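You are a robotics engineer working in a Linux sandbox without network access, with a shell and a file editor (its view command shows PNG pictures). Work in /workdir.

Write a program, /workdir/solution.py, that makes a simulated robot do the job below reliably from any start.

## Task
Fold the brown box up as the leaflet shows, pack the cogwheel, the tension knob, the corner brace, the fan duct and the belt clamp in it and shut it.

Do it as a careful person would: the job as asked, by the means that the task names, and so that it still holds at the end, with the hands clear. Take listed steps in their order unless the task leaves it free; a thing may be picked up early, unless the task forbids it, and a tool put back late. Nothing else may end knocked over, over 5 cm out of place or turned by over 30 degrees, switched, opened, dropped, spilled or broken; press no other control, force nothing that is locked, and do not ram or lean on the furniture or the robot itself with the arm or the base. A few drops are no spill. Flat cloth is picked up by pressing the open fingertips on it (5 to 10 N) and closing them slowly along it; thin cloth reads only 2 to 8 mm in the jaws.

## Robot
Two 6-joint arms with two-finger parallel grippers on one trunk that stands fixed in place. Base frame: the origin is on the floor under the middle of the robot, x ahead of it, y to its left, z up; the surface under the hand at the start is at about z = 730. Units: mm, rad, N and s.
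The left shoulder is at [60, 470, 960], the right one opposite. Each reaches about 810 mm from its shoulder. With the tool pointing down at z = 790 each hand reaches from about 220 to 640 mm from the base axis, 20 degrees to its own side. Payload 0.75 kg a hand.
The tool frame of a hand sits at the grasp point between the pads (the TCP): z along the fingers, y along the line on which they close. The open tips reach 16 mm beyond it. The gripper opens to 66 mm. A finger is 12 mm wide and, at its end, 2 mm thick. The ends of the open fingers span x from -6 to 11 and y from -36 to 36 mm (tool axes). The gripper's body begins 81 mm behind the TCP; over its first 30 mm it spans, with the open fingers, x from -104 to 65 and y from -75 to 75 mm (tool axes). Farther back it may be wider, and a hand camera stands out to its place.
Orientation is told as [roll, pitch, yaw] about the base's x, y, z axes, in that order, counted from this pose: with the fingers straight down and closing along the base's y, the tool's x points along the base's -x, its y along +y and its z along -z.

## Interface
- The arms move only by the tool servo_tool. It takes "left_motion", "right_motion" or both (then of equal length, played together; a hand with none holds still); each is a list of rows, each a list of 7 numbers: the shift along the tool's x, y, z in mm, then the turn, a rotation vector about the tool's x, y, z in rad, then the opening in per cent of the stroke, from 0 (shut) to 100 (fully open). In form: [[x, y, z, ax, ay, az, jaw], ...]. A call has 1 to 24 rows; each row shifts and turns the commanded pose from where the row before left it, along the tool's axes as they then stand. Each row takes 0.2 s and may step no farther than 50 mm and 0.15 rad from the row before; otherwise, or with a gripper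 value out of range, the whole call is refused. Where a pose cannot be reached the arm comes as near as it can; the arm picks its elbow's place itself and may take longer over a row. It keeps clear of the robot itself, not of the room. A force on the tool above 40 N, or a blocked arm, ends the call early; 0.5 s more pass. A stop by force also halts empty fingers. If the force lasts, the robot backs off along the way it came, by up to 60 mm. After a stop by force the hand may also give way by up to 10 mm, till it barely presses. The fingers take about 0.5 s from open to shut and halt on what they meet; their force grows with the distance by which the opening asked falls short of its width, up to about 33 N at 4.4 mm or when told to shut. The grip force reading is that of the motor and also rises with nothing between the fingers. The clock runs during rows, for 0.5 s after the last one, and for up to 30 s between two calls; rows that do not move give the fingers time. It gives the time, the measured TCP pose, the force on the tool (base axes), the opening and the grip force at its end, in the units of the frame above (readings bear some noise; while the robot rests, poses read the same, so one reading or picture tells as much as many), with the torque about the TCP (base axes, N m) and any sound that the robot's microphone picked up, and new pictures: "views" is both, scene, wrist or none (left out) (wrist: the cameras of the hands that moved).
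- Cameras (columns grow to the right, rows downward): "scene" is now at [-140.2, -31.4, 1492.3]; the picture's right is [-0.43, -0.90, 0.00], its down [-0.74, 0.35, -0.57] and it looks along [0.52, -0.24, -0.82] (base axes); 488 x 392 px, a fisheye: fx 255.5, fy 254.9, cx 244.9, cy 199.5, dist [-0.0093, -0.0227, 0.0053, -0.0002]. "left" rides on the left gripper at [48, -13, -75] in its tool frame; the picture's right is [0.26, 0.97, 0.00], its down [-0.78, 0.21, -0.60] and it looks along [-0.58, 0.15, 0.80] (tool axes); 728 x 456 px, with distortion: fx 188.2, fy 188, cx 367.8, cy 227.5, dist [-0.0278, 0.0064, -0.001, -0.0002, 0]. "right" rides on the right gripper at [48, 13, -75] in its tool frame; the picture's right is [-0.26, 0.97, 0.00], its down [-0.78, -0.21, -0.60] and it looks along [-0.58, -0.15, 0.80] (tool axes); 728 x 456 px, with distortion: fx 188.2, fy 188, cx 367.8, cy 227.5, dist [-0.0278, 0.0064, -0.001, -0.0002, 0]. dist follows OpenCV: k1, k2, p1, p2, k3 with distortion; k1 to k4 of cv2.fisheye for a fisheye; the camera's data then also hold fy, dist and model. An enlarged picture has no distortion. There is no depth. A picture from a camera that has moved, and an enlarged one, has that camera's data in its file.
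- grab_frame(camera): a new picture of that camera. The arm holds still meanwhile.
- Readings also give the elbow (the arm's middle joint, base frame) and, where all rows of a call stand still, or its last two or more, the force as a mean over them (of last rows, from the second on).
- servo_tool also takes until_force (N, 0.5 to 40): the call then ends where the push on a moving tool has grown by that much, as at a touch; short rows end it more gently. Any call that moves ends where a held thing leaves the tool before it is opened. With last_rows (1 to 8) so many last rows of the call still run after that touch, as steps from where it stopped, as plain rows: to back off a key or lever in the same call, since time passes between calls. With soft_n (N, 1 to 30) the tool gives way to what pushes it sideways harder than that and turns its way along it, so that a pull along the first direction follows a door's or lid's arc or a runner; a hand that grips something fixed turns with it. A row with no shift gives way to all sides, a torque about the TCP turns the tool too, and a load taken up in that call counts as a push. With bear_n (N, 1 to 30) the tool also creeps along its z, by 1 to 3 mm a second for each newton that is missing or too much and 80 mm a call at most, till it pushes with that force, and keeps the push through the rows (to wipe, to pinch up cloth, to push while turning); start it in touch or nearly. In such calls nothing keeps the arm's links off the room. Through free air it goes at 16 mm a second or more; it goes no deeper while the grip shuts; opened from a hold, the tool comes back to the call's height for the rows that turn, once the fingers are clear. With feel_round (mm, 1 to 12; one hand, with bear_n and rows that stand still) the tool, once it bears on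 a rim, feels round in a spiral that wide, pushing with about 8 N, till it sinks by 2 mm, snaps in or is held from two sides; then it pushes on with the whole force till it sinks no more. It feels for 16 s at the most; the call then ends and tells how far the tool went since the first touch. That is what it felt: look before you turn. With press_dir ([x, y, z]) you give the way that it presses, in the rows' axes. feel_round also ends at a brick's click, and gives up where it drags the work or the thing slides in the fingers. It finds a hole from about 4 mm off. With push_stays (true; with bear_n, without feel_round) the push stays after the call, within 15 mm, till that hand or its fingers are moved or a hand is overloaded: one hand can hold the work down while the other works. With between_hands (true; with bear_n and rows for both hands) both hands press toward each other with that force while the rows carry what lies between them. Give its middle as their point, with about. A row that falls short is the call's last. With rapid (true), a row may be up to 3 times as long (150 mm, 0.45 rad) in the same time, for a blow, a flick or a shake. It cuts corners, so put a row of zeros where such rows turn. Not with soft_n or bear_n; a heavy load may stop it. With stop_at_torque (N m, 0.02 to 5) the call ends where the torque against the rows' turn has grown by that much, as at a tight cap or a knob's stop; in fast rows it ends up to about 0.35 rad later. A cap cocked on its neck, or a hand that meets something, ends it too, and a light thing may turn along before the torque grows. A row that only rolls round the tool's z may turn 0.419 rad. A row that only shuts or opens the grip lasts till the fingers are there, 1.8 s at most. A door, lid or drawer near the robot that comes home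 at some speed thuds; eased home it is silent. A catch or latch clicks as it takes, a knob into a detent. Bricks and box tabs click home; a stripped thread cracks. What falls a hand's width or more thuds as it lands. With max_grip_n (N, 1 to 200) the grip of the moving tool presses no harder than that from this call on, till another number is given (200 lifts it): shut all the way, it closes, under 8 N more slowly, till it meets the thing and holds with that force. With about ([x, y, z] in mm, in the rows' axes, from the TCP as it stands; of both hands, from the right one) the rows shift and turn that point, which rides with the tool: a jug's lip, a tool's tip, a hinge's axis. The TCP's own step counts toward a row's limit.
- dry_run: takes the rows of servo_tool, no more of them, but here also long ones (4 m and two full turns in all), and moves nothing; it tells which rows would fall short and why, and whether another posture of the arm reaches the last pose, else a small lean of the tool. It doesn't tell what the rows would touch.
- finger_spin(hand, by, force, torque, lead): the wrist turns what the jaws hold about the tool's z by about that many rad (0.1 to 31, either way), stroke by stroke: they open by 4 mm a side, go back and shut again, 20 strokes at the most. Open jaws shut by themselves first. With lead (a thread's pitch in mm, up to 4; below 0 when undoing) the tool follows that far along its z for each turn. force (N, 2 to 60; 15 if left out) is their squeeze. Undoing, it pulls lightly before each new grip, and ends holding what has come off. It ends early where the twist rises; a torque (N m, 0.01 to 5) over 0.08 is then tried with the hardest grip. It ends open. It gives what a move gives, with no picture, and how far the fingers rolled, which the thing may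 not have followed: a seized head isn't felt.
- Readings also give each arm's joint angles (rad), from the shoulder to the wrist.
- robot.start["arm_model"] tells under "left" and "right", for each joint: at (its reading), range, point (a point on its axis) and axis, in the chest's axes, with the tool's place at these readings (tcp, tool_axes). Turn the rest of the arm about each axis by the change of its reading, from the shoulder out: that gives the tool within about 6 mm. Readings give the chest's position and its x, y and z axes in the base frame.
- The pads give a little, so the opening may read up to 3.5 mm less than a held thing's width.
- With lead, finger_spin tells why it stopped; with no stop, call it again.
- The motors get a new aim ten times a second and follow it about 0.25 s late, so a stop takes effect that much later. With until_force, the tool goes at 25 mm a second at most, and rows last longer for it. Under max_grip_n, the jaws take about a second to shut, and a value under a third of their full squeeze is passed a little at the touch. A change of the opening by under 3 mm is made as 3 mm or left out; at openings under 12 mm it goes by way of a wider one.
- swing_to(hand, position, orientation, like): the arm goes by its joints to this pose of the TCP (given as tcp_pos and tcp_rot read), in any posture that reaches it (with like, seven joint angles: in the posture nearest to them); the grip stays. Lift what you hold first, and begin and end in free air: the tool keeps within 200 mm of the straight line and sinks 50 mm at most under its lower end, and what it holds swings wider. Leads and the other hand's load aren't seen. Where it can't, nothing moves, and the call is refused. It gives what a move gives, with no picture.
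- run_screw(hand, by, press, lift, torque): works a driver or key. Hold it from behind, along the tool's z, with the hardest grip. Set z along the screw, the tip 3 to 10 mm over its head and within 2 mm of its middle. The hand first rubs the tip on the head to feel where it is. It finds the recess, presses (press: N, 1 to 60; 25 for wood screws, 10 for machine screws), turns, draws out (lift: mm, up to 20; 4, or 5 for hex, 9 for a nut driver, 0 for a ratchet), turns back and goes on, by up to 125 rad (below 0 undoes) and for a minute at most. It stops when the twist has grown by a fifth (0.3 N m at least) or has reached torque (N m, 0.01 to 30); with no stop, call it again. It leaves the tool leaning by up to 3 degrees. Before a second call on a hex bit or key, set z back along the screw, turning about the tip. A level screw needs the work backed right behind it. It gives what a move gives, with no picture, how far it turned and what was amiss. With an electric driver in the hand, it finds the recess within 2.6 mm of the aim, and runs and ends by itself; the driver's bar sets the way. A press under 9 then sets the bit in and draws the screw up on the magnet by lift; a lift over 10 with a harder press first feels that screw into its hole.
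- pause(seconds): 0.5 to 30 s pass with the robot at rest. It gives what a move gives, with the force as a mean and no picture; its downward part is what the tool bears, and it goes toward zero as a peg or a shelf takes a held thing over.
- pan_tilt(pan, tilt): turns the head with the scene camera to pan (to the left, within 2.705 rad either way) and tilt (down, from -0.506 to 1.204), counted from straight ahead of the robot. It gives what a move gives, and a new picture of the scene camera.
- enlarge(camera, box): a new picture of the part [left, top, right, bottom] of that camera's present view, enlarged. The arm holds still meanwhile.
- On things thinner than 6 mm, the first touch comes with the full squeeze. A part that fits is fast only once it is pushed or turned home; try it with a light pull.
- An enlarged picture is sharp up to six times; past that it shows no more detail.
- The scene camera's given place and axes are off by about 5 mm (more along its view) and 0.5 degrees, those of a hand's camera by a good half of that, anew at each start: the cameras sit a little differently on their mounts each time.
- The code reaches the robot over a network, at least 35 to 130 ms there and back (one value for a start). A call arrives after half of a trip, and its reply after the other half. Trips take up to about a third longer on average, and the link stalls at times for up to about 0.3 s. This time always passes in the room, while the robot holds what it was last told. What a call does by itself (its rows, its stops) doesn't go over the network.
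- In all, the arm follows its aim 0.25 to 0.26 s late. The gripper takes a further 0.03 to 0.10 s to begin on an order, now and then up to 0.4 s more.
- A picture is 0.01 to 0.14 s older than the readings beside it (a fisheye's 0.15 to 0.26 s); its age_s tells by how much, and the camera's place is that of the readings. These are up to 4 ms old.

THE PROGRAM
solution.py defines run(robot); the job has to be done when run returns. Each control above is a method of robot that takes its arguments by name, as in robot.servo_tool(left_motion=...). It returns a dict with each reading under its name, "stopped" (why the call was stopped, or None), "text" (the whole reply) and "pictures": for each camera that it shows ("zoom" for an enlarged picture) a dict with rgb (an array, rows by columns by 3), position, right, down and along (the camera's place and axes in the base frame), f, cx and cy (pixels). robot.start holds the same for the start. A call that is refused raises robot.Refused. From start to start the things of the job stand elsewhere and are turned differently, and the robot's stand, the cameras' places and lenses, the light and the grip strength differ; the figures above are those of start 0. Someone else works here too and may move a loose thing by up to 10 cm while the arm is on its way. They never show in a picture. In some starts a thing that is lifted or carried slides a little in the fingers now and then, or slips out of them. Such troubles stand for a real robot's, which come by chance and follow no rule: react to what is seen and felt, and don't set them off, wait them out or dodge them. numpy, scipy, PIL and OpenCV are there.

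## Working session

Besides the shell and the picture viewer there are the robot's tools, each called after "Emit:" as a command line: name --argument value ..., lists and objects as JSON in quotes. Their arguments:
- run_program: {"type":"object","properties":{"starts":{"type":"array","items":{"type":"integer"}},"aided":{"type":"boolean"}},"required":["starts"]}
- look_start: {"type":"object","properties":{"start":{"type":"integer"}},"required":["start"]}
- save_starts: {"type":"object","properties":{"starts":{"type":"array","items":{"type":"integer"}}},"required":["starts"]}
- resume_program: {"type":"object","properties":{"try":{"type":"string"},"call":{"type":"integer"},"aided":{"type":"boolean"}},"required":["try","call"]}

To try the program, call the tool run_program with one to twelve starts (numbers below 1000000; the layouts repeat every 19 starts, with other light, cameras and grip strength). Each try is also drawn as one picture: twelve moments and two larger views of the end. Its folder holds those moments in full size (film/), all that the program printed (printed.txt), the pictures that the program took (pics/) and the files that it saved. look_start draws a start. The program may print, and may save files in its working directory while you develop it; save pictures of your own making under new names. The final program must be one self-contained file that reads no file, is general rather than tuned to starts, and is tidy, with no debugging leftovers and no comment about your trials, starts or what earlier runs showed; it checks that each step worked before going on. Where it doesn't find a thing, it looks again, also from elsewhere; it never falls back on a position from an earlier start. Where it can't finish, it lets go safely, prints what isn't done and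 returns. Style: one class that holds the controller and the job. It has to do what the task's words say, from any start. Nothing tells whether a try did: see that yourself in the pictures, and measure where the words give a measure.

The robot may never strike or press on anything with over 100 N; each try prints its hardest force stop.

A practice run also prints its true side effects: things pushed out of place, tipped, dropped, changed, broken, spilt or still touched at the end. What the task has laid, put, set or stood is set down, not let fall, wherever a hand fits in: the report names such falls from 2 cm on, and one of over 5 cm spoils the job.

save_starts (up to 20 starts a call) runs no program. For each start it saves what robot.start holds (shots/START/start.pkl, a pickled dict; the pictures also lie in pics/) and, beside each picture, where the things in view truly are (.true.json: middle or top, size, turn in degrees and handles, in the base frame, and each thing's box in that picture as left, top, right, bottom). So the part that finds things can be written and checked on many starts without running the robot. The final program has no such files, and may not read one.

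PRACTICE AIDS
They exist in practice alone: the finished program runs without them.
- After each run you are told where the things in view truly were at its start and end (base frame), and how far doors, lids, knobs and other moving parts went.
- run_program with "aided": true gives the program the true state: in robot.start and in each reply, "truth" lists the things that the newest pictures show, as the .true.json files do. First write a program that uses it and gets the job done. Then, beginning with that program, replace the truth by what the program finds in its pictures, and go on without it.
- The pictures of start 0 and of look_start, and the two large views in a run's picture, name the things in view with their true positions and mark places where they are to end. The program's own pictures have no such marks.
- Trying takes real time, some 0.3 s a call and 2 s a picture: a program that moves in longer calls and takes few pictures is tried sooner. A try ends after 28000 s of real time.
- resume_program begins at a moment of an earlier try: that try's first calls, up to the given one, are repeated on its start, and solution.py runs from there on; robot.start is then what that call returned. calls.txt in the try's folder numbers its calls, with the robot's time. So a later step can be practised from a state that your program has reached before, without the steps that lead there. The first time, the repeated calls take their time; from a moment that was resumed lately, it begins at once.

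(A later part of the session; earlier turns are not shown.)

View /workdir/v/m1.png

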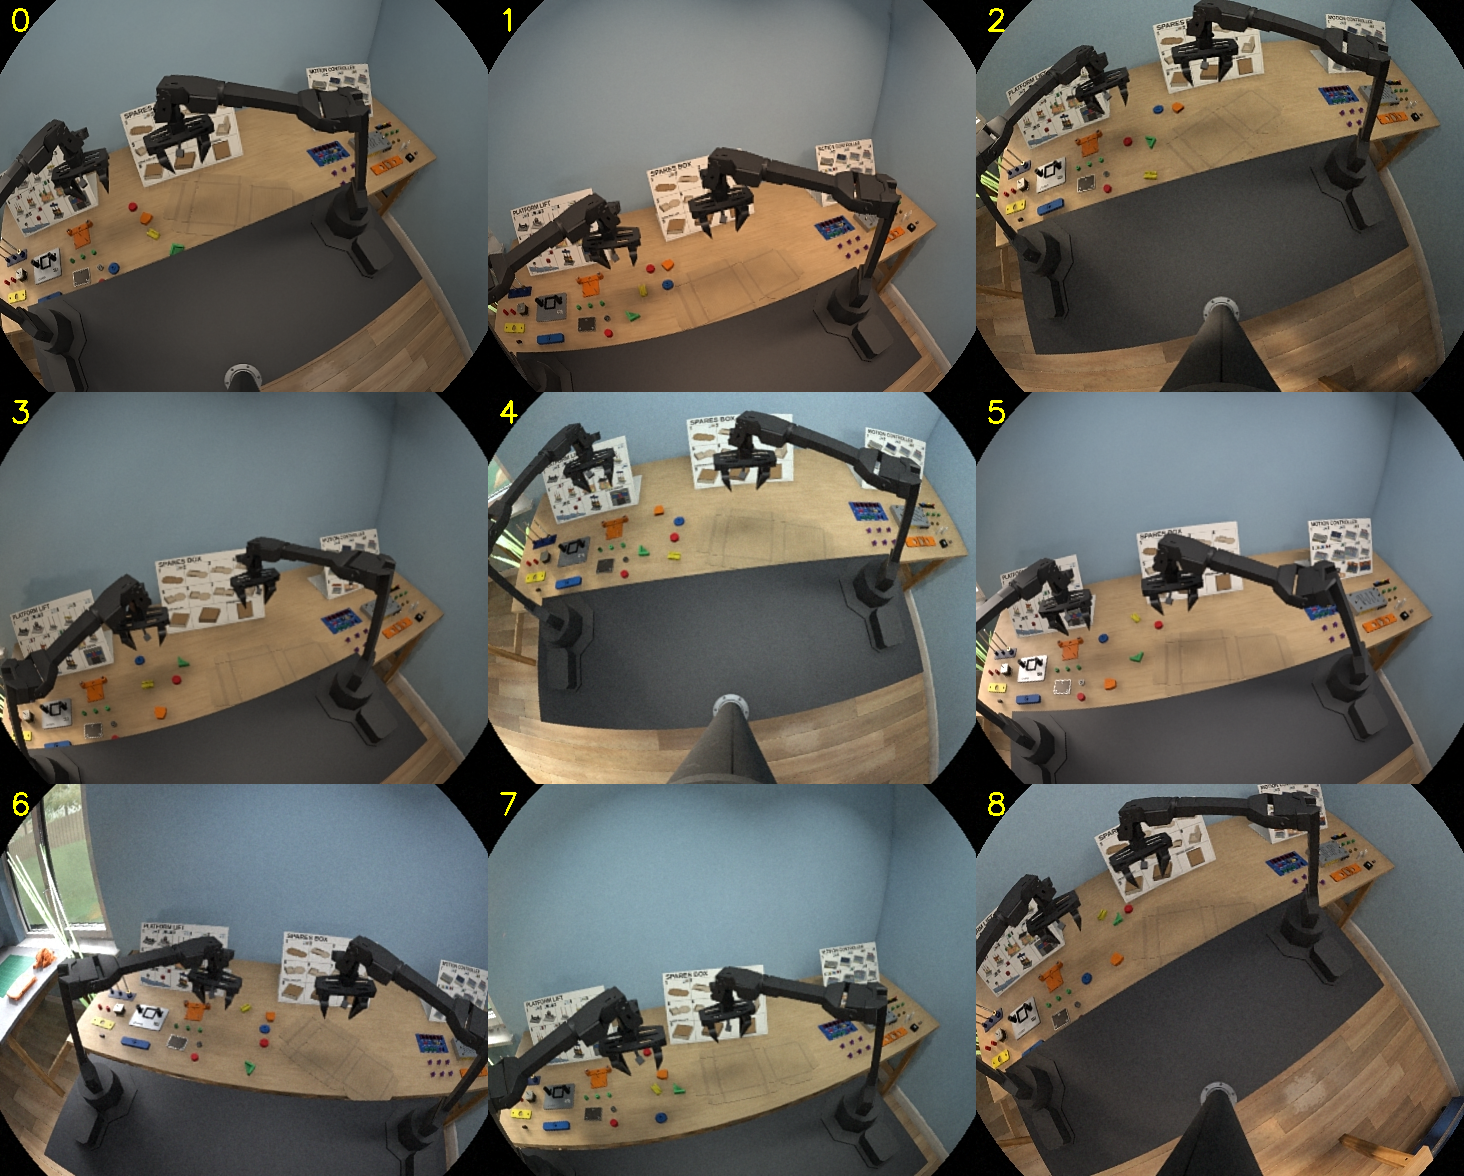

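```bash
cd /workdir; cat > solution.py <<'EOF'
import numpy as np, cv2
def run(robot):
    print(robot.start.keys())
    print(robot.start.get('truth'))
    r=robot.swing_to(hand='right', position=[330,-420,1050], orientation=[0,0,0])
    print(r['text'])
    r=robot.pan_tilt(pan=-0.1,tilt=0.75)
    print(r['text'])
    r=robot.enlarge(camera='scene', box=[180,110,310,230])
    print(r['text'])
    r=robot.enlarge(camera='scene', box=[180,200,350,300])
    r=robot.swing_to(hand='right', position=[480,-100,950], orientation=[0,-0.3,0])
    print(r['text'])
    r=robot.grab_frame(camera='right')
    r=robot.enlarge(camera='right', box=[230,50,500,330])
EOF
```

```text
(no output)
```

Emit:
run_program --starts '[0]' --aided true

```text
start 0: the program ran to its end; ended at 5 s after 7 calls; force stops 0; side effects: none; picture: runs/002_start0/film.png
truly, at the start (base frame, mm): brown box middle [358.0, -155.0, 731.0], turned 151.0 degrees; cogwheel middle [254.0, 258.0, 738.0], turned 2.0 degrees; brown box inside top [357.0, -156.0, 733.0], turned 151.0 degrees; tension knob middle [465.0, 136.0, 738.0], turned -57.0 degrees; corner brace middle [232.0, 28.0, 739.0], turned 146.0 degrees; fan duct middle [393.0, 99.0, 738.0], turned 47.0 degrees; belt clamp middle [322.0, 87.0, 738.0], turned 38.0 degrees; brown box right side middle [263.0, -101.0, 731.0], turned to -0.0 degrees (shut 90.0, open 0.0); brown box right front ear middle [316.0, -8.0, 731.0], turned to -0.0 degrees (shut 90.0, open 0.0); top bearing middle [275.0, 310.0, 735.0], turned -90.0 degrees; bed spacer middle [340.0, 325.0, 738.0], turned -90.0 degrees; brown box right back ear middle [212.0, -191.0, 731.0], turned to 0.0 degrees (shut 90.0, open 0.0); brown box front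 wall middle [409.0, -64.0, 731.0], turned to -0.0 degrees (shut 90.0, open 0.0); hand knob middle [215.0, 310.0, 739.0], turned -90.0 degrees; brown box wall top middle [422.0, -41.0, 731.0], turned to -0.0 degrees (shut 90.0, open 0.0); brown box inner wall middle [434.0, -19.0, 731.0], turned to -0.0 degrees (shut 90.0, open 0.0)
truly, at the end (base frame, mm): brown box middle [358.0, -155.0, 731.0], turned 151.0 degrees; cogwheel middle [254.0, 258.0, 738.0], turned 2.0 degrees; brown box inside top [357.0, -156.0, 733.0], turned 151.0 degrees; tension knob middle [465.0, 136.0, 738.0], turned -57.0 degrees; corner brace middle [232.0, 28.0, 739.0], turned 146.0 degrees; fan duct middle [393.0, 99.0, 738.0], turned 47.0 degrees; belt clamp middle [322.0, 87.0, 738.0], turned 38.0 degrees; box leaflet middle [629.0, -138.0, 863.0], turned -92.0 degrees; brown box left front ear middle [505.0, -115.0, 731.0], turned to -0.0 degrees (shut 90.0, open 0.0); brown box front wall middle [409.0, -64.0, 731.0], turned to -0.0 degrees (shut 90.0, open 0.0); brown box wall top middle [422.0, -41.0, 731.0], turned to -0.0 degrees (shut 90.0, open 0.0); brown box inner wall middle [434.0, -19.0, 731.0], turned to -0.0 degrees (shut 90.0, open 0.0); brown box left side middle [453.0, -208.0, 731.0], turned to 0.0 degrees (shut 90.0, open 0.0); brown box right front ear middle [316.0, -8.0, 731.0], turned to -0.0 degrees (shut 90.0, open 0.0); brown box left back ear middle [402.0, -299.0, 731.0], turned to 0.0 degrees (shut 90.0, open 0.0); brown box right side middle [263.0, -101.0, 731.0], turned to -0.0 degrees (shut 90.0, open 0.0)
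truly, parts that move: brown box right side turns from 90 (shut) to 0 (open) degrees: -0 at the start, -0 to -0 on the way, -0 at the end; brown box right front ear turns from 90 (shut) to 0 (open) degrees: -0 at the start, -0 to -0 on the way, -0 at the end; brown box right back ear turns from 90 (shut) to 0 (open) degrees: 0 at the start, 0 to 0 on the way, 0 at the end; brown box front wall turns from 90 (shut) to 0 (open) degrees: -0 at the start, -0 to -0 on the way, -0 at the end; brown box wall top turns from 90 (shut) to 0 (open) degrees: -0 at the start, -0 to -0 on the way, -0 at the end; brown box inner wall turns from 90 (shut) to 0 (open) degrees: -0 at the start, -0 to -0 on the way, -0 at the end; brown box left lid wing turns from 90 (shut) to 0 (open) degrees: 0 at the start, 0 to 0 on the way, 0 at the end; brown box lid turns from 90 (shut) to 0 (open) degrees: -0 at the start, -0 to -0 on the way, -0 at the end
[420.0, -44.0, 731.0], 'now': -0.0, 'shut_open': [90.0, 0.0]}, {'name': 'brown box inner wall', 'centre': [434.0, -19.0, 731.0], 'handles': [[441.0, -7.0, 731.0]], 'moves': 'turns', 'axis': [0.87, -0.49, 0.0], 'pivot': [424.0, -39.0, 731.0], 'now': -0.0, 'shut_open': [90.0, 0.0]}]
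clock: 1.8
left_tcp_pos: [315.2, 160.6, 1038.7]
left_tcp_rot: [0.009, 0.009, -0.002]
left_wrist_force: [1.1, -0.1, -0.4]
left_ft_torque: [0.08, 0.09, 0.02]
left_width: 66.0
left_grip_force: 0.0
left_joint angles: [0.88, 0.15, 0.0, 1.452, 0.002, 1.552, 0.878]
left_elbow: [126.0, 390.1, 1248.0]
right_tcp_pos: [332.0, -418.4, 1043.9]
right_tcp_rot: [-0.007, 0.023, 0.0]
right_wrist_force: [9.2, 2.4, 5.5]
right_ft_torque: [-0.11, 0.25, -0.03]
right_width: 66.0
right_grip_force: 0.0
right_joint angles: [0.19, -0.253, 0.0, 1.897, -0.002, 1.522, 0.19]
right_elbow: [42.8, -473.2, 1264.9]
chest position: [0.0, -0.1, 959.9]
chest axes: [[1.0, -0.0001, 0.0], [0.0001, 1.0, 0.0], [0.0, 0.0, 1.0]]
head pan, tilt: [-0.44, 0.965]
clock: 3.1
left_tcp_pos: [315.2, 160.7, 1038.6]
left_tcp_rot: [0.009, 0.009, -0.002]
left_wrist_force: [0.3, -1.6, 1.4]
left_ft_torque: [0.03, 0.04, 0.01]
left_width: 66.0
left_grip_force: 0.1
left_joint angles: [0.88, 0.15, 0.0, 1.454, 0.002, 1.552, 0.878]
left_elbow: [126.0, 390.1, 1248.0]
right_tcp_pos: [331.7, -419.0, 1043.6]
right_tcp_rot: [-0.007, 0.023, -0.002]
right_wrist_force: [9.4, 2.7, 4.1]
right_ft_torque: [-0.03, 0.2, -0.01]
right_width: 66.0
right_grip_force: 0.0
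right_joint angles: [0.187, -0.255, 0.0, 1.899, -0.002, 1.522, 0.187]
right_elbow: [41.9, -472.9, 1265.2]
chest position: [0.0, -0.1, 959.9]
chest axes: [[1.0, 0.0, 0.0], [0.0, 1.0, 0.0], [0.0, 0.0, 1.0]]
head pan, tilt: [-0.101, 0.75]
3.51 times; it has an f, cx and cy of its own
clock: 5.2
left_tcp_pos: [315.2, 160.7, 1038.5]
left_tcp_rot: [0.009, 0.009, -0.002]
left_wrist_force: [-0.3, -1.8, 0.7]
left_ft_torque: [0.05, 0.03, 0.02]
left_width: 66.0
left_grip_force: 0.1
left_joint angles: [0.88, 0.15, 0.0, 1.454, 0.002, 1.552, 0.878]
left_elbow: [126.0, 390.1, 1248.0]
right_tcp_pos: [477.0, -104.0, 940.4]
right_tcp_rot: [-0.017, -0.279, 0.005]
right_wrist_force: [-10.7, -11.9, -1.9]
right_ft_torque: [-0.15, 0.26, -0.04]
right_width: 66.0
right_grip_force: 0.0
right_joint angles: [0.796, 0.606, 0.0, 1.098, -0.22, 1.26, 0.841]
right_elbow: [214.2, -312.8, 1173.0]
chest position: [0.0, -0.1, 959.9]
chest axes: [[1.0, 0.0001, 0.0], [-0.0001, 1.0, 0.0], [0.0, 0.0, 1.0]]
head pan, tilt: [-0.099, 0.75]
```

```bash
cd /workdir; ls -R runs/002_start0; cat runs/002_start0/calls.txt; cat runs/002_start0/pics/*zoom*.json
```

```text
runs/002_start0:
calls.txt
film
film.png
pics
printed.txt
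solution.py

runs/002_start0/film:
00_0s.png
01_0s.png
02_0s.png
03_3s.png
04_3s.png
05_3s.png
06_3s.png
07_3s.png
08_3s.png
09_5s.png
10_5s.png
11_5s.png

runs/002_start0/pics:
000_left.json
000_left.png
000_right.json
000_right.png
000_scene.json
000_scene.png
002_scene.json
002_scene.png
003_zoom.json
003_zoom.png
004_zoom.json
004_zoom.png
006_right.json
006_right.png
007_zoom.json
007_zoom.png
1 1.8 s swing_to
2 3.1 s pan_tilt
3 3.2 s enlarge
4 3.4 s enlarge
5 5.2 s swing_to
6 5.3 s grab_frame
7 5.4 s enlarge
{"position": [-121.9, -8.6, 1509.5], "right": [-0.1001, -0.995, 0.0], "down": [-0.6791, 0.0683, -0.7309], "along": [0.7272, -0.0732, -0.6825], "f": 896.3, "cx": 243.3, "cy": 357.1, "age_s": 0.226}{"position": [-121.9, -8.6, 1509.5], "right": [-0.1001, -0.995, 0.0], "down": [-0.679, 0.0683, -0.7309], "along": [0.7272, -0.0732, -0.6825], "f": 658.9, "cx": 181.2, "cy": 96.2, "age_s": 0.213}{"position": [411.9, -90.2, 998.1], "right": [0.2476, 0.9673, 0.0544], "down": [0.5802, -0.1929, 0.7913], "along": [0.7759, -0.1644, -0.6091], "f": 297.5, "cx": 368.4, "cy": 287.6, "age_s": 0.121}
```

View /workdir/runs/002_start0/film.png

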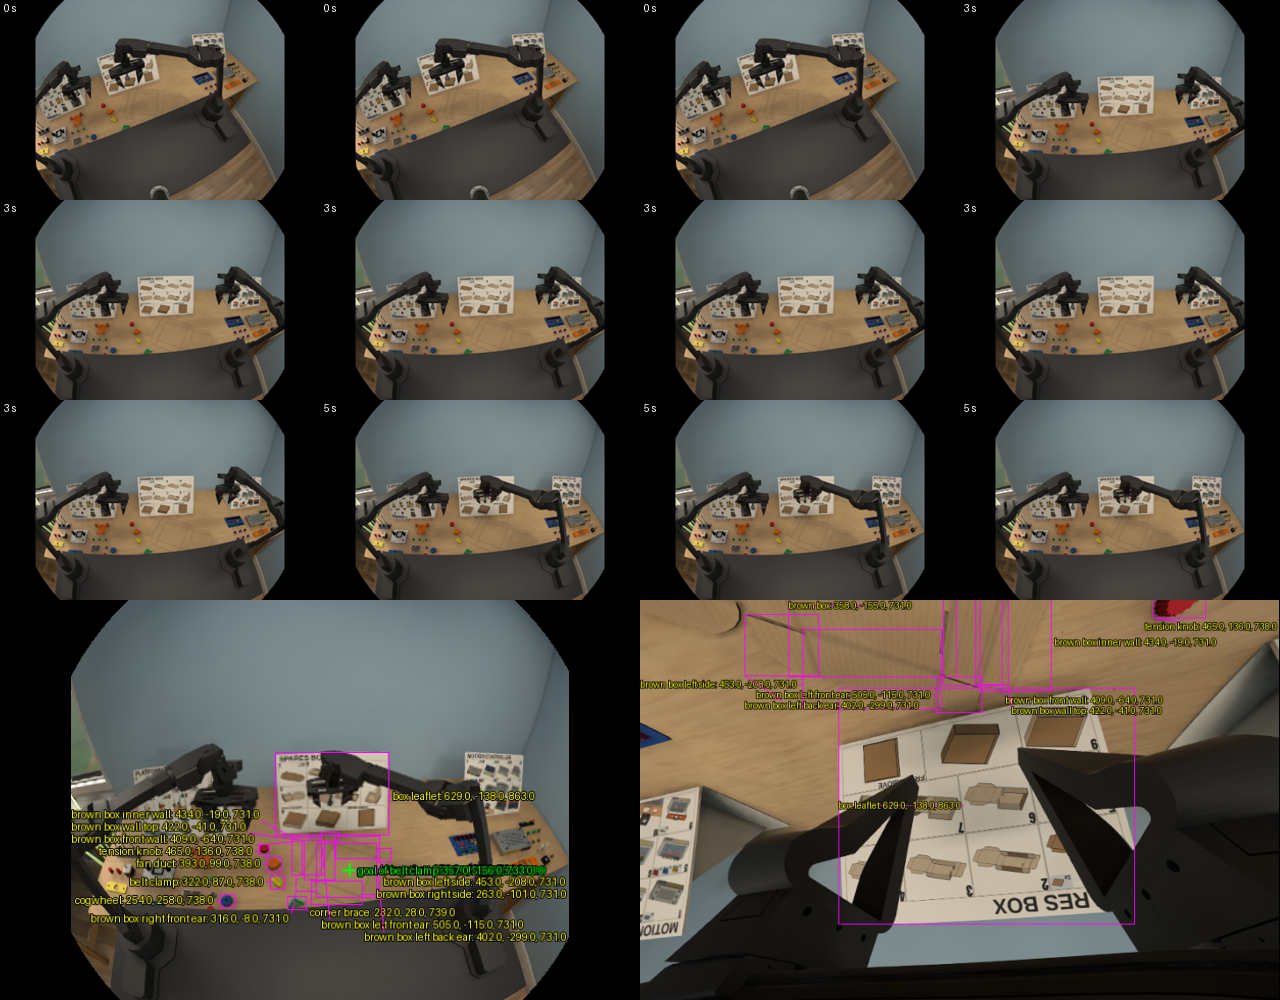

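View /workdir/runs/002_start0/pics/003_zoom.png

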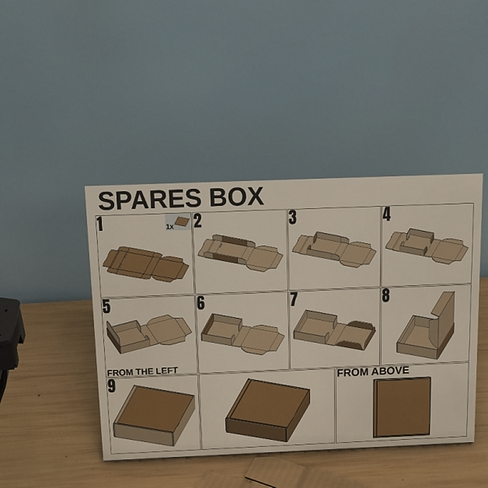

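View /workdir/runs/002_start0/pics/004_zoom.png

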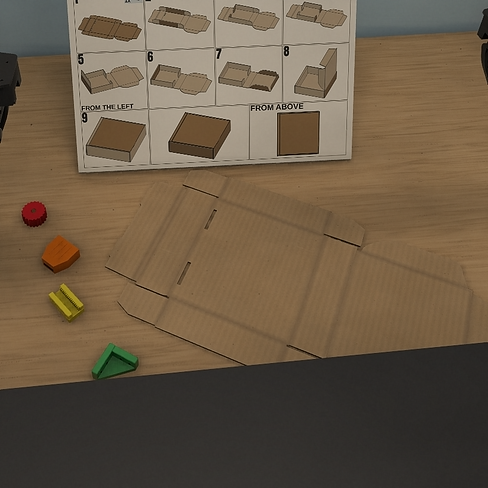

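```bash
cd /workdir; cat > solution.py <<'EOF'
import numpy as np, cv2
def run(robot):
    r=robot.swing_to(hand='right', position=[330,-420,1050], orientation=[0,0,0])
    r=robot.pan_tilt(pan=-0.1,tilt=0.75)
    r=robot.enlarge(camera='scene', box=[203,162,263,222])
    r=robot.enlarge(camera='scene', box=[250,162,310,222])
    r=robot.swing_to(hand='right', position=[440,-110,960], orientation=[0,-0.6,0])
    r=robot.grab_frame(camera='right')
    p=r['pictures']['right']
    # leaflet panels
    def proj(P):
        d=np.array(P)-p['position']
        x,y,z=d@p['right'],d@p['down'],d@p['along']
        return np.array([x/z*p['f']+p['cx'],y/z*p['f']+p['cy']])
    r=robot.swing_to(hand='right', position=[470,-120,1050], orientation=[0,-0.5,0])
    r=robot.grab_frame(camera='right')
    p=r['pictures']['right']
    for y in (-40,-130,-220):
      for z,x in ((900,640),(830,620)):
        c=proj([x,y,z])
        try: r=robot.enlarge(camera='right', box=[int(c[0]-60),int(c[1]-45),int(c[0]+60),int(c[1]+45)])
        except Exception as e: print(e)
EOF
```

```text
(no output)
```

Emit:
run_program --starts '[0]'

```text
start 0: the program ran to its end; ended at 7 s after 14 calls; force stops 0; side effects: none; picture: runs/003_start0/film.png
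truly, at the start (base frame, mm): brown box middle [358.0, -155.0, 731.0], turned 151.0 degrees; cogwheel middle [254.0, 258.0, 738.0], turned 2.0 degrees; brown box inside top [357.0, -156.0, 733.0], turned 151.0 degrees; tension knob middle [465.0, 136.0, 738.0], turned -57.0 degrees; corner brace middle [232.0, 28.0, 739.0], turned 146.0 degrees; fan duct middle [393.0, 99.0, 738.0], turned 47.0 degrees; belt clamp middle [322.0, 87.0, 738.0], turned 38.0 degrees; brown box right side middle [263.0, -101.0, 731.0], turned to -0.0 degrees (shut 90.0, open 0.0); brown box right front ear middle [316.0, -8.0, 731.0], turned to -0.0 degrees (shut 90.0, open 0.0); top bearing middle [275.0, 310.0, 735.0], turned -90.0 degrees; bed spacer middle [340.0, 325.0, 738.0], turned -90.0 degrees; brown box right back ear middle [212.0, -191.0, 731.0], turned to 0.0 degrees (shut 90.0, open 0.0); brown box front wall middle [409.0, -64.0, 731.0], turned to -0.0 degrees (shut 90.0, open 0.0); hand knob middle [215.0, 310.0, 739.0], turned -90.0 degrees; brown box wall top middle [422.0, -41.0, 731.0], turned to -0.0 degrees (shut 90.0, open 0.0); brown box inner wall middle [434.0, -19.0, 731.0], turned to -0.0 degrees (shut 90.0, open 0.0)
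truly, at the end (base frame, mm): brown box middle [358.0, -155.0, 731.0], turned 151.0 degrees; cogwheel middle [254.0, 258.0, 738.0], turned 2.0 degrees; brown box inside top [357.0, -156.0, 733.0], turned 151.0 degrees; tension knob middle [465.0, 136.0, 738.0], turned -57.0 degrees; corner brace middle [232.0, 28.0, 739.0], turned 146.0 degrees; fan duct middle [393.0, 99.0, 738.0], turned 47.0 degrees; belt clamp middle [322.0, 87.0, 738.0], turned 38.0 degrees; box leaflet middle [629.0, -138.0, 863.0], turned -92.0 degrees; brown box left front ear middle [505.0, -115.0, 731.0], turned to -0.0 degrees (shut 90.0, open 0.0); brown box front wall middle [409.0, -64.0, 731.0], turned to -0.0 degrees (shut 90.0, open 0.0); brown box left side middle [453.0, -208.0, 731.0], turned to 0.0 degrees (shut 90.0, open 0.0); brown box wall top middle [422.0, -41.0, 731.0], turned to -0.0 degrees (shut 90.0, open 0.0); brown box inner wall middle [434.0, -19.0, 731.0], turned to -0.0 degrees (shut 90.0, open 0.0); top bearing middle [275.0, 310.0, 735.0], turned -90.0 degrees; bed spacer middle [340.0, 325.0, 738.0], turned -90.0 degrees; hand knob middle [215.0, 310.0, 739.0], turned -90.0 degrees
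truly, parts that move: brown box right side turns from 90 (shut) to 0 (open) degrees: -0 at the start, -0 to -0 on the way, -0 at the end; brown box right front ear turns from 90 (shut) to 0 (open) degrees: -0 at the start, -0 to -0 on the way, -0 at the end; brown box right back ear turns from 90 (shut) to 0 (open) degrees: 0 at the start, 0 to 0 on the way, 0 at the end; brown box front wall turns from 90 (shut) to 0 (open) degrees: -0 at the start, -0 to -0 on the way, -0 at the end; brown box wall top turns from 90 (shut) to 0 (open) degrees: -0 at the start, -0 to -0 on the way, -0 at the end; brown box inner wall turns from 90 (shut) to 0 (open) degrees: -0 at the start, -0 to -0 on the way, -0 at the end; brown box left lid wing turns from 90 (shut) to 0 (open) degrees: 0 at the start, 0 to 0 on the way, 0 at the end; brown box lid turns from 90 (shut) to 0 (open) degrees: -0 at the start, -0 to -0 on the way, -0 at the end
```

```bash
cd /workdir; ls runs/003_start0/pics; python3 -c "
import cv2,numpy as np,glob
a=cv2.imread('runs/003_start0/pics/003_zoom.png');b=cv2.imread('runs/003_start0/pics/004_zoom.png')
print(a.shape,b.shape)
cv2.imwrite('v/a.png',cv2.resize(np.hstack([a,b]),None,fx=1.8,fy=1.8,interpolation=cv2.INTER_CUBIC))
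fs=sorted(glob.glob('runs/003_start0/pics/*zoom.png'))[2:]
ims=[cv2.imread(f)[::-1,::-1] for f in fs]
print([i.shape for i in ims])
h=min(i.shape[0] for i in ims);w=min(i.shape[1] for i in ims)
ims=[i[:h,:w] for i in ims]
cv2.imwrite('v/b.png',np.vstack([np.hstack(ims[0::2]),np.hstack(ims[1::2])]))
"
```

```text
000_left.json
000_left.png
000_right.json
000_right.png
000_scene.json
000_scene.png
002_scene.json
002_scene.png
003_zoom.json
003_zoom.png
004_zoom.json
004_zoom.png
006_right.json
006_right.png
008_right.json
008_right.png
009_zoom.json
009_zoom.png
010_zoom.json
010_zoom.png
011_zoom.json
011_zoom.png
012_zoom.json
012_zoom.png
013_zoom.json
013_zoom.png
014_zoom.json
014_zoom.png
(488, 488, 3) (488, 488, 3)
[(453, 728, 3), (453, 728, 3), (453, 728, 3), (453, 728, 3), (453, 728, 3), (453, 728, 3)]
```

View /workdir/v/a.png

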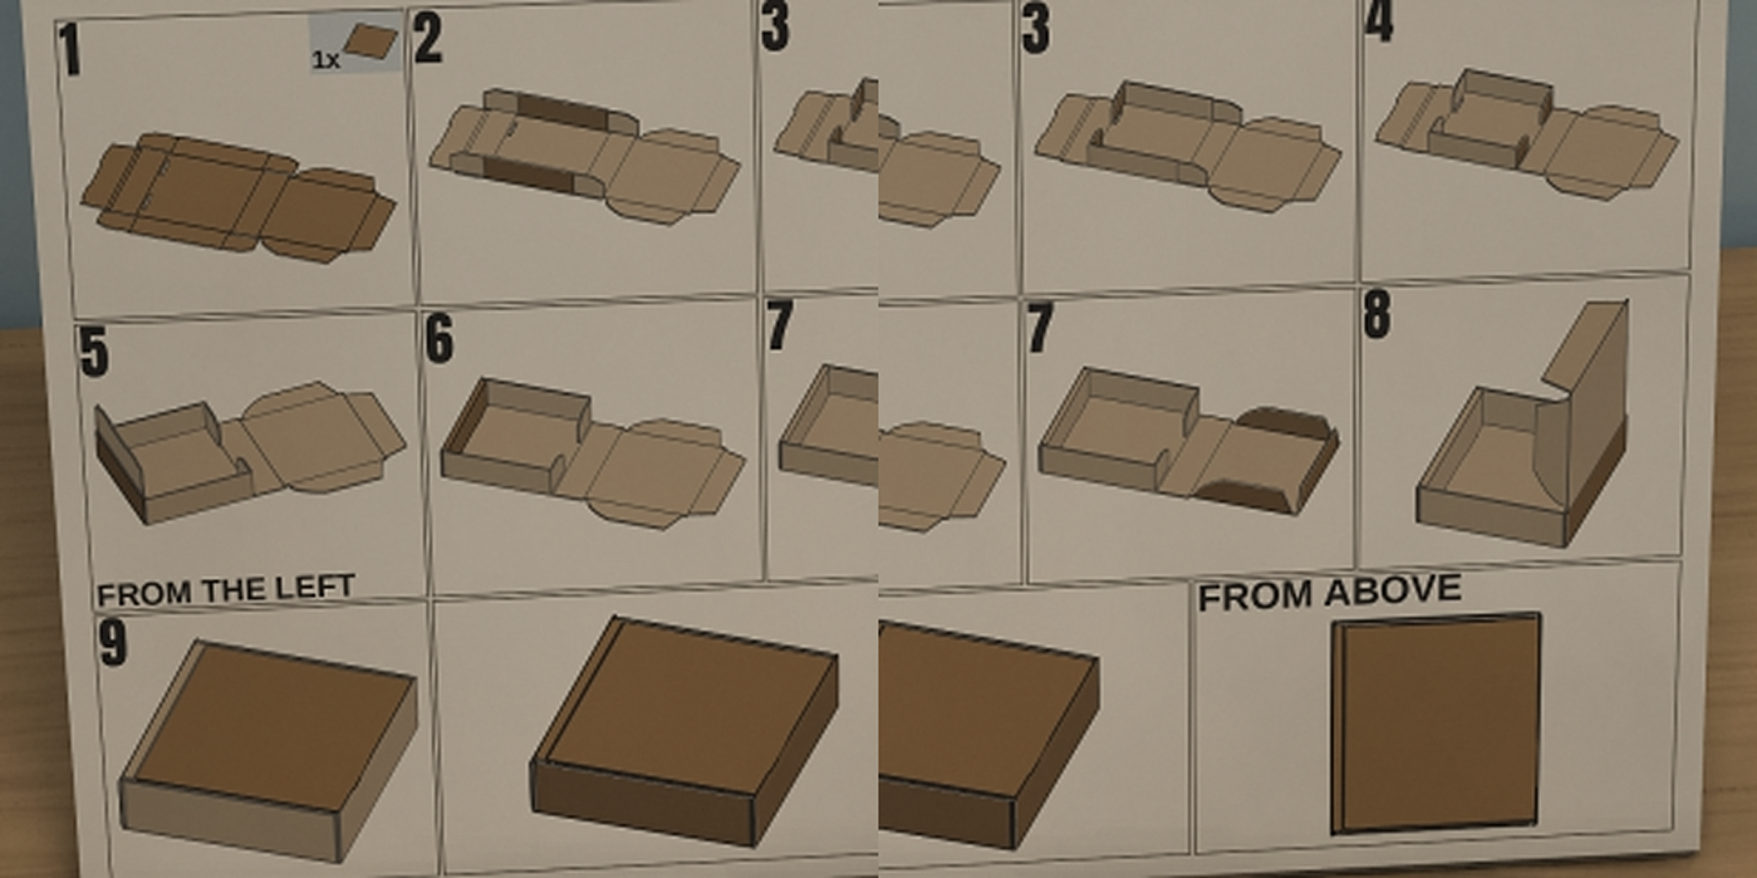

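View /workdir/v/b.png

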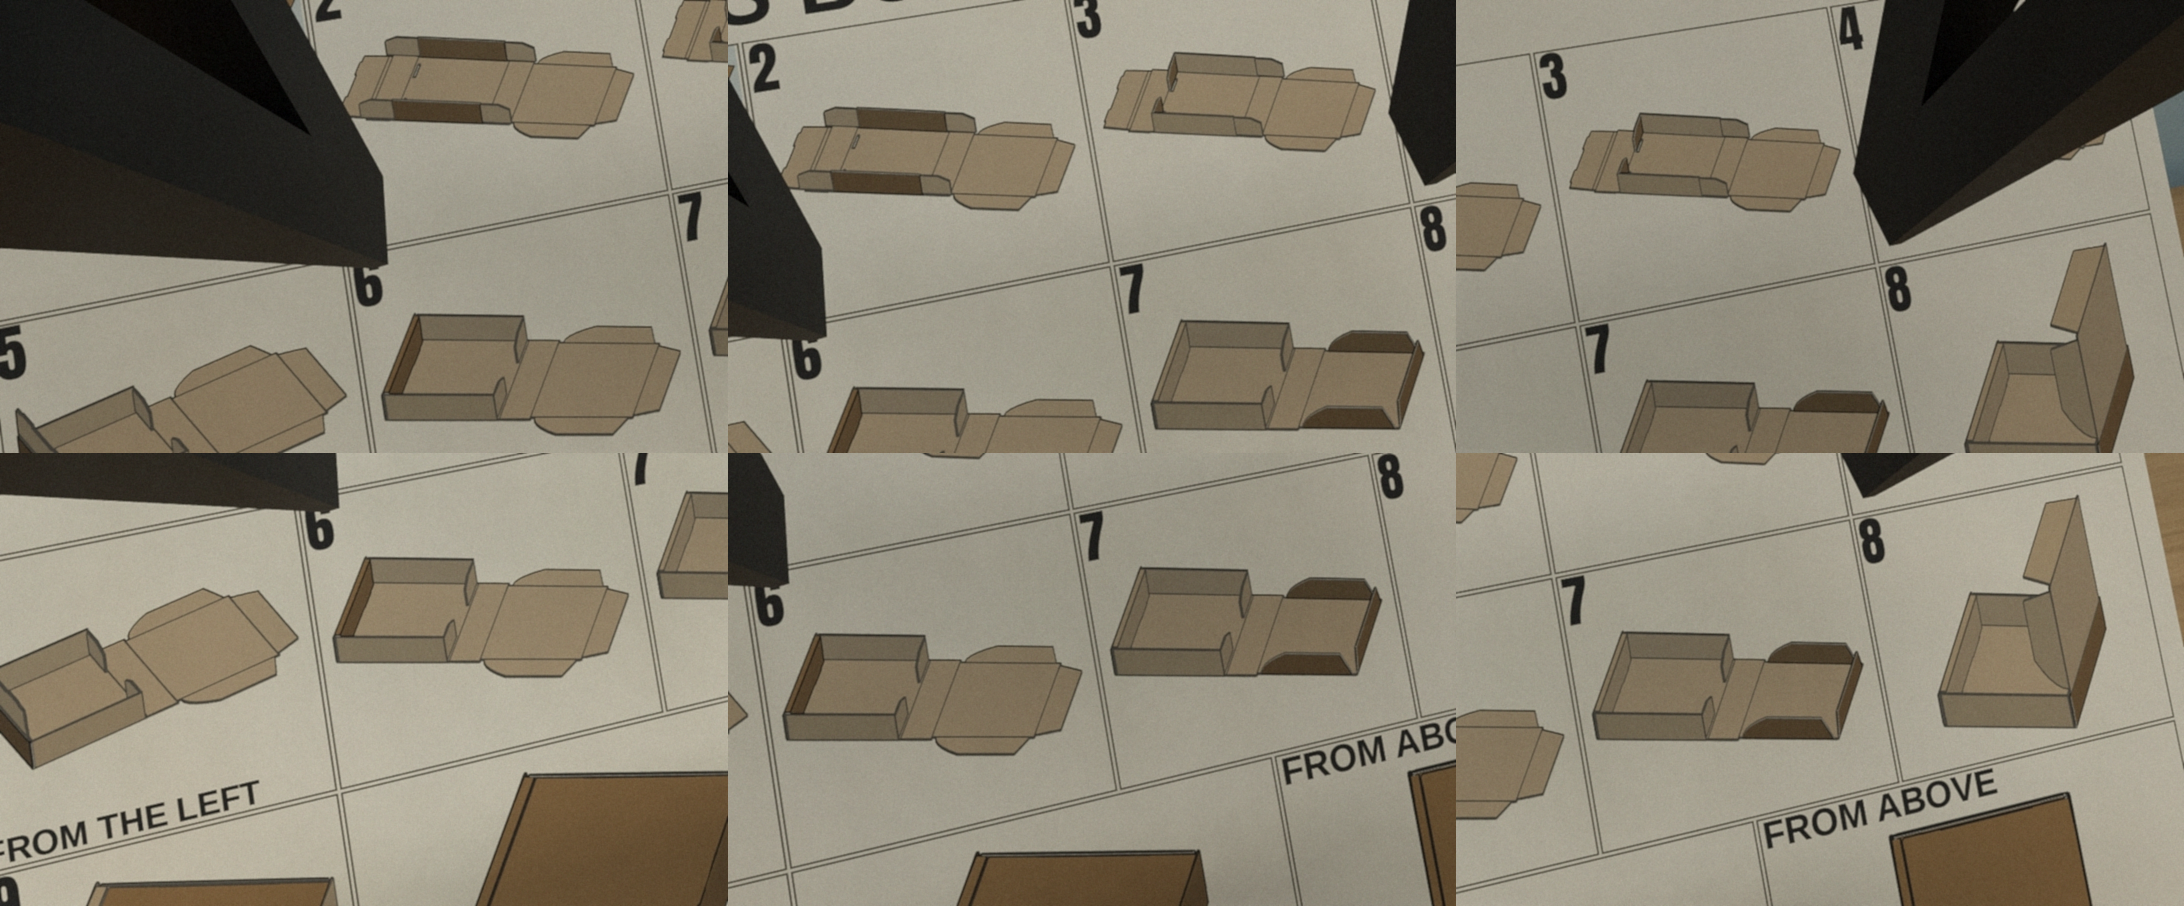

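```bash
cd /workdir; python3 -c "
import json,pickle,cv2,numpy as np,collections
acc=collections.defaultdict(list)
oth=collections.defaultdict(list)
for i in range(19):
    th={}
    for c in ['scene','right','left']:
        for t in json.load(open(f'shots/{i}/pics/000_{c}.true.json'))['things']: th[t['name']]=t
    b=th['brown box']; a=np.radians(b['yaw']); R=np.array([[np.cos(a),-np.sin(a),0],[np.sin(a),np.cos(a),0],[0,0,1]]); c=np.array(b['centre'])
    for n,t in th.items():
        if 'pivot' in t:
            acc[n].append(np.r_[R.T@(np.array(t['pivot'])-c),R.T@(np.array(t['centre'])-c),R.T@np.array(t['axis']),R.T@(np.array(t['handles'][0])-c) if 'handles' in t else [0,0,0],t['shut_open']])
        elif n=='brown box inside': acc[n].append(R.T@(np.array(t['top'])-c))
        elif n not in ['cogwheel','tension knob','corner brace','fan duct','belt clamp','brown box']: oth[n].append((i,t['centre'],t['size'],t['yaw']))
np.set_printoptions(precision=1,suppress=True,linewidth=200)
for n,v in acc.items(): print(n,len(v),np.mean(v,0))
for n,v in oth.items(): print(n,v)
for i in range(19):
    s=pickle.load(open(f'shots/{i}/start.pkl','rb'))
    print(i,s['left_tcp_pos'],s['right_tcp_pos'],s['arm_model']['left']['point'][1],s['arm_model']['right']['point'][1],[ (round(s['pictures'][c]['f'],1),s['pictures'][c]['rgb'].shape[:2]) for c in s['pictures']], s['pictures']['scene']['position'])
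"
```

```text
brown box inside 19 [-0.   1.8  2. ]
brown box right side 14 [ 86.5   0.2   0.  109.1   0.3   0.    0.   -1.    0.    0.    0.    0.   90.    0. ]
brown box right front ear 12 [ 109.9  -78.1    0.   109.1 -106.6    0.    -1.    -0.     0.   105.  -128.9    0.    90.     0. ]
brown box right back ear 6 [109.7  78.    0.  109.1 103.5   0.    1.   -0.    0.  104.9 122.6   0.   90.    0. ]
brown box front wall 17 [   0.2  -81.5    0.     0.2 -104.2    0.    -1.    -0.     0.     0.     0.     0.    90.     0. ]
brown box wall top 18 [   0.2 -126.6    0.     0.2 -130.1    0.    -1.    -0.     0.     0.     0.     0.    90.     0. ]
brown box inner wall 17 [   0.3 -133.4    0.     0.3 -155.5    0.    -1.    -0.     0.     0.3 -169.6    0.    90.     0. ]
brown box left front ear 13 [-109.6  -78.4    0.  -108.6 -106.9    0.    -1.    -0.     0.   -99.6 -129.2    0.    90.     0. ]
brown box back wall 12 [ -0.2  81.5   0.   -0.4 104.3   0.    1.    0.    0.    0.    0.    0.   90.    0. ]
brown box left side 14 [ -86.4   -0.1    0.  -109.1   -0.3    0.    -0.     1.     0.     0.     0.     0.    90.     0. ]
brown box left back ear 6 [-109.8   78.     0.  -109.1  103.3    0.     1.     0.     0.  -100.1  122.7    0.    90.     0. ]
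brown box left lid wing 2 [ -82.1  203.4    0.   -99.5  206.3    0.    -0.     1.     0.  -110.9  216.4    0.    90.     0. ]
brown box lid 1 [  0.6 127.1   0.    0.9 203.2   0.    1.   -0.    0.    0.    0.    0.   90.    0. ]
top bearing [(0, [275.0, 310.0, 735.0], [22.0, 22.0, 11.0], -90.0), (1, [325.0, 260.0, 735.0], [22.0, 22.0, 11.0], -90.0), (2, [325.0, 260.0, 735.0], [22.0, 22.0, 11.0], -90.0), (5, [325.0, 360.0, 735.0], [22.0, 22.0, 11.0], -90.0), (6, [375.0, 260.0, 735.0], [22.0, 22.0, 11.0], -90.0), (8, [275.0, 260.0, 735.0], [22.0, 22.0, 11.0], -90.0), (10, [325.0, 260.0, 735.0], [22.0, 22.0, 11.0], -90.0), (11, [325.0, 360.0, 735.0], [22.0, 22.0, 11.0], -90.0), (12, [325.0, 360.0, 735.0], [22.0, 22.0, 11.0], -90.0), (18, [375.0, 360.0, 735.0], [22.0, 22.0, 11.0], -90.0)]
bed spacer [(0, [340.0, 325.0, 738.0], [16.0, 16.0, 16.0], -90.0), (1, [390.0, 275.0, 738.0], [16.0, 16.0, 16.0], -90.0), (2, [390.0, 325.0, 738.0], [16.0, 16.0, 16.0], -90.0), (4, [390.0, 375.0, 738.0], [16.0, 16.0, 16.0], -90.0), (5, [390.0, 375.0, 738.0], [16.0, 16.0, 16.0], -90.0), (6, [440.0, 375.0, 738.0], [16.0, 16.0, 16.0], -90.0), (8, [340.0, 275.0, 738.0], [16.0, 16.0, 16.0], -90.0), (10, [390.0, 275.0, 738.0], [16.0, 16.0, 16.0], -90.0), (11, [390.0, 375.0, 738.0], [16.0, 16.0, 16.0], -90.0), (12, [390.0, 375.0, 738.0], [16.0, 16.0, 16.0], -90.0), (17, [390.0, 425.0, 738.0], [16.0, 16.0, 16.0], -90.0), (18, [440.0, 375.0, 738.0], [16.0, 16.0, 16.0], -90.0)]
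hand knob [(0, [215.0, 310.0, 739.0], [28.0, 28.0, 18.0], -90.0), (1, [265.0, 260.0, 739.0], [28.0, 28.0, 18.0], -90.0), (2, [265.0, 260.0, 739.0], [28.0, 28.0, 18.0], -90.0), (5, [265.0, 360.0, 739.0], [28.0, 28.0, 18.0], -90.0), (6, [315.0, 260.0, 739.0], [28.0, 28.0, 18.0], -90.0), (8, [215.0, 260.0, 739.0], [28.0, 28.0, 18.0], -90.0), (10, [265.0, 260.0, 739.0], [28.0, 28.0, 18.0], -90.0), (11, [265.0, 360.0, 739.0], [28.0, 28.0, 18.0], -90.0), (12, [265.0, 360.0, 739.0], [28.0, 28.0, 18.0], -90.0), (18, [315.0, 360.0, 739.0], [28.0, 28.0, 18.0], -90.0)]
box leaflet [(3, [682.0, -240.0, 863.0], [420.0, 193.0, 265.0], -99.0)]
bed plate [(6, [365.0, 345.0, 734.0], [72.0, 56.0, 8.0], -94.0)]
bed arm [(6, [532.0, 324.0, 744.0], [119.0, 90.0, 29.0], -88.0)]
0 [315.2, 160.6, 1038.7] [279.1, -79.0, 1055.3] [60.0, 470.0, 0.0] [60.0, -470.0, 0.0] [(255.5, (392, 488)), (188.2, (456, 728)), (188.2, (456, 728))] [-140.2  -31.4 1492.3]
1 [335.0, 115.1, 999.7] [313.6, -165.7, 1052.5] [60.0, 470.0, 0.0] [60.0, -470.0, 0.0] [(255.5, (392, 488)), (188.2, (456, 728)), (188.2, (456, 728))] [-124.1  -30.7 1515.6]
2 [393.0, 142.7, 977.1] [331.6, -124.6, 1036.9] [60.0, 470.0, 0.0] [60.0, -470.0, 0.0] [(255.5, (392, 488)), (188.2, (456, 728)), (188.2, (456, 728))] [-152.1  -16.1 1476.9]
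3 [352.0, 41.2, 999.8] [418.1, -310.3, 974.7] [60.0, 470.0, 0.0] [60.0, -470.0, 0.0] [(255.5, (392, 488)), (188.2, (456, 728)), (188.2, (456, 728))] [-125.8  -35.2 1515.6]
4 [403.1, 292.2, 1041.8] [336.2, -110.5, 1008.9] [60.0, 470.0, 0.0] [60.0, -470.0, 0.0] [(255.5, (392, 488)), (188.2, (456, 728)), (188.2, (456, 728))] [-149.1   -8.3 1477.9]
5 [337.6, 246.9, 1011.7] [351.7, -37.5, 1007.4] [60.0, 470.0, 0.0] [60.0, -470.0, 0.0] [(255.5, (392, 488)), (188.2, (456, 728)), (188.2, (456, 728))] [-124.9  -23.2 1509.1]
6 [376.6, 180.6, 975.5] [319.2, -153.8, 1048.4] [60.0, 470.0, 0.0] [60.0, -470.0, 0.0] [(255.5, (392, 488)), (188.2, (456, 728)), (188.2, (456, 728))] [-121.7   14.1 1511.3]
7 [282.3, 67.6, 1054.2] [378.8, -177.0, 998.2] [60.0, 470.0, 0.0] [60.0, -470.0, 0.0] [(255.5, (392, 488)), (188.2, (456, 728)), (188.2, (456, 728))] [-120.1  -28.7 1523.4]
8 [332.4, 122.1, 990.8] [328.3, -132.2, 1021.9] [60.0, 470.0, 0.0] [60.0, -470.0, 0.0] [(255.5, (392, 488)), (188.2, (456, 728)), (188.2, (456, 728))] [-158.9  -31.1 1476.9]
9 [403.7, 107.8, 959.8] [380.3, -174.9, 966.8] [60.0, 470.0, 0.0] [60.0, -470.0, 0.0] [(255.5, (392, 488)), (188.2, (456, 728)), (188.2, (456, 728))] [-130.6  -13.8 1497.2]
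10 [402.9, 110.0, 955.8] [363.6, -206.8, 1007.3] [60.0, 470.0, 0.0] [60.0, -470.0, 0.0] [(255.5, (392, 488)), (188.2, (456, 728)), (188.2, (456, 728))] [-123.   -14.3 1509. ]
11 [375.8, 182.9, 976.6] [332.2, -121.8, 1019.3] [60.0, 470.0, 0.0] [60.0, -470.0, 0.0] [(255.5, (392, 488)), (188.2, (456, 728)), (188.2, (456, 728))] [-157.2  -28.2 1476.9]
12 [386.0, 237.1, 990.7] [341.7, -90.8, 1009.0] [60.0, 470.0, 0.0] [60.0, -470.0, 0.0] [(255.5, (392, 488)), (188.2, (456, 728)), (188.2, (456, 728))] [-134.9  -40.1 1501.4]
13 [353.1, 20.5, 964.0] [395.9, -341.7, 979.1] [60.0, 470.0, 0.0] [60.0, -470.0, 0.0] [(255.5, (392, 488)), (188.2, (456, 728)), (188.2, (456, 728))] [-134.7  -40.7 1505. ]
14 [328.8, 131.4, 1018.1] [372.9, -189.2, 967.7] [60.0, 470.0, 0.0] [60.0, -470.0, 0.0] [(255.5, (392, 488)), (188.2, (456, 728)), (188.2, (456, 728))] [-140.7   28.2 1490.3]
15 [344.1, 84.9, 1033.4] [367.1, -200.8, 993.6] [60.0, 470.0, 0.0] [60.0, -470.0, 0.0] [(255.5, (392, 488)), (188.2, (456, 728)), (188.2, (456, 728))] [-126.2   18.2 1504.9]
16 [417.3, 203.3, 970.6] [348.6, -59.8, 996.3] [60.0, 470.0, 0.0] [60.0, -470.0, 0.0] [(255.5, (392, 488)), (188.2, (456, 728)), (188.2, (456, 728))] [-156.1   33.  1479.5]
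17 [431.3, 304.0, 1032.2] [353.3, -24.1, 1011.2] [60.0, 470.0, 0.0] [60.0, -470.0, 0.0] [(255.5, (392, 488)), (188.2, (456, 728)), (188.2, (456, 728))] [-119.9  -12.7 1514.6]
18 [399.0, 224.2, 970.1] [335.8, -110.7, 997.3] [60.0, 470.0, 0.0] [60.0, -470.0, 0.0] [(255.5, (392, 488)), (188.2, (456, 728)), (188.2, (456, 728))] [-148.1   25.8 1482.7]
```

```bash
mkdir -p /workdir/src; cd /workdir
cat > src/base.py <<'EOF'
import numpy as np, cv2, pickle
from scipy.spatial.transform import Rotation as Rot
np.set_printoptions(precision=2,suppress=True,linewidth=220)
R0=np.diag([-1.,1,-1])
def rpy2R(r): return Rot.from_euler('xyz',r).as_matrix()@R0
def R2rpy(R): return Rot.from_matrix(R@R0).as_euler('xyz')
def rv(v): return Rot.from_rotvec(v).as_matrix()
def logR(R): return Rot.from_matrix(R).as_rotvec()
EOF
cat > src/e1.py <<'EOF'
def run(robot):
    def show(tag,r,h='right'): print(tag,r['clock'],r[h+'_tcp_pos'],r[h+'_tcp_rot'],r[h+'_wrist_force'],r[h+'_width'],r['stopped'])
    r=robot.swing_to(hand='right', position=[330,-420,1050], orientation=[0,0,0]); show('swing',r)
    robot.pan_tilt(pan=-0.25,tilt=0.95)
    r=robot.enlarge(camera='scene', box=[170,120,320,270])
    r=robot.swing_to(hand='right', position=[400,-150,900], orientation=[0,0,0]); show('swing',r)
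    for i in range(3):
        r=robot.servo_tool(right_motion=[[0,0,0,0,0,0,100]]); show('zero',r)
    for d in ([0,0,2],[0,0,2],[0,0,2],[0,0,2],[0,0,-2],[0,0,-2],[0,0,-2],[0,0,-2],[0,0,-2],[0,0,-2],[2,0,0],[2,0,0],[2,0,0],[2,0,0],[-2,0,0],[-2,0,0],[-2,0,0],[-2,0,0],[0,2,0],[0,2,0],[0,2,0],[0,2,0],[0,-2,0],[0,-2,0],[0,-2,0],[0,-2,0],[0,0,40],[0,0,-40],[40,0,0],[-40,0,0],[0,40,0],[0,-40,0]):
        r=robot.servo_tool(right_motion=[d+[0,0,0,100]]); show(d,r)
    r=robot.servo_tool(right_motion=[[0,0,0,0,0,0,100]],views='wrist')
    print(r['text'])
    r=robot.servo_tool(right_motion=[[0,0,40,0,0,0,0]]*3); show('down',r)
    r=robot.servo_tool(right_motion=[[0,0,4,0,0,0,0]]*15,until_force=5,views='wrist'); show('touch',r)
    print(r['text'])
    for i in range(5):
        r=robot.servo_tool(right_motion=[[0,0,3,0,0,0,0]]+[[0,0,0,0,0,0,0]]*2); show('press',r)
    for i in range(8):
        r=robot.servo_tool(right_motion=[[0,0,-3,0,0,0,0]]+[[0,0,0,0,0,0,0]]*2); show('unpress',r)
    r=robot.servo_tool(right_motion=[[0,0,-40,0,0,0,100]]*4); show('up',r)
    r=robot.swing_to(hand='right', position=[400,-150,950], orientation=[0,1.2,0]); show('swing',r)
    r=robot.grab_frame(camera='right')
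    r=robot.swing_to(hand='right', position=[400,-60,950], orientation=[1.57,0,0]); show('swing',r)
    r=robot.swing_to(hand='left', position=[380,150,1000], orientation=[-1.0,0,0]); show('swing',r,'left')
    r=robot.grab_frame(camera='right')
    r=robot.grab_frame(camera='left')
    r=robot.enlarge(camera='scene', box=[120,60,270,210])
    print(robot.dry_run(right_motion=[[0,0,400,0,0,0,100]]))
EOF
cat src/base.py src/e1.py > solution.py
```

```text
(no output)
```

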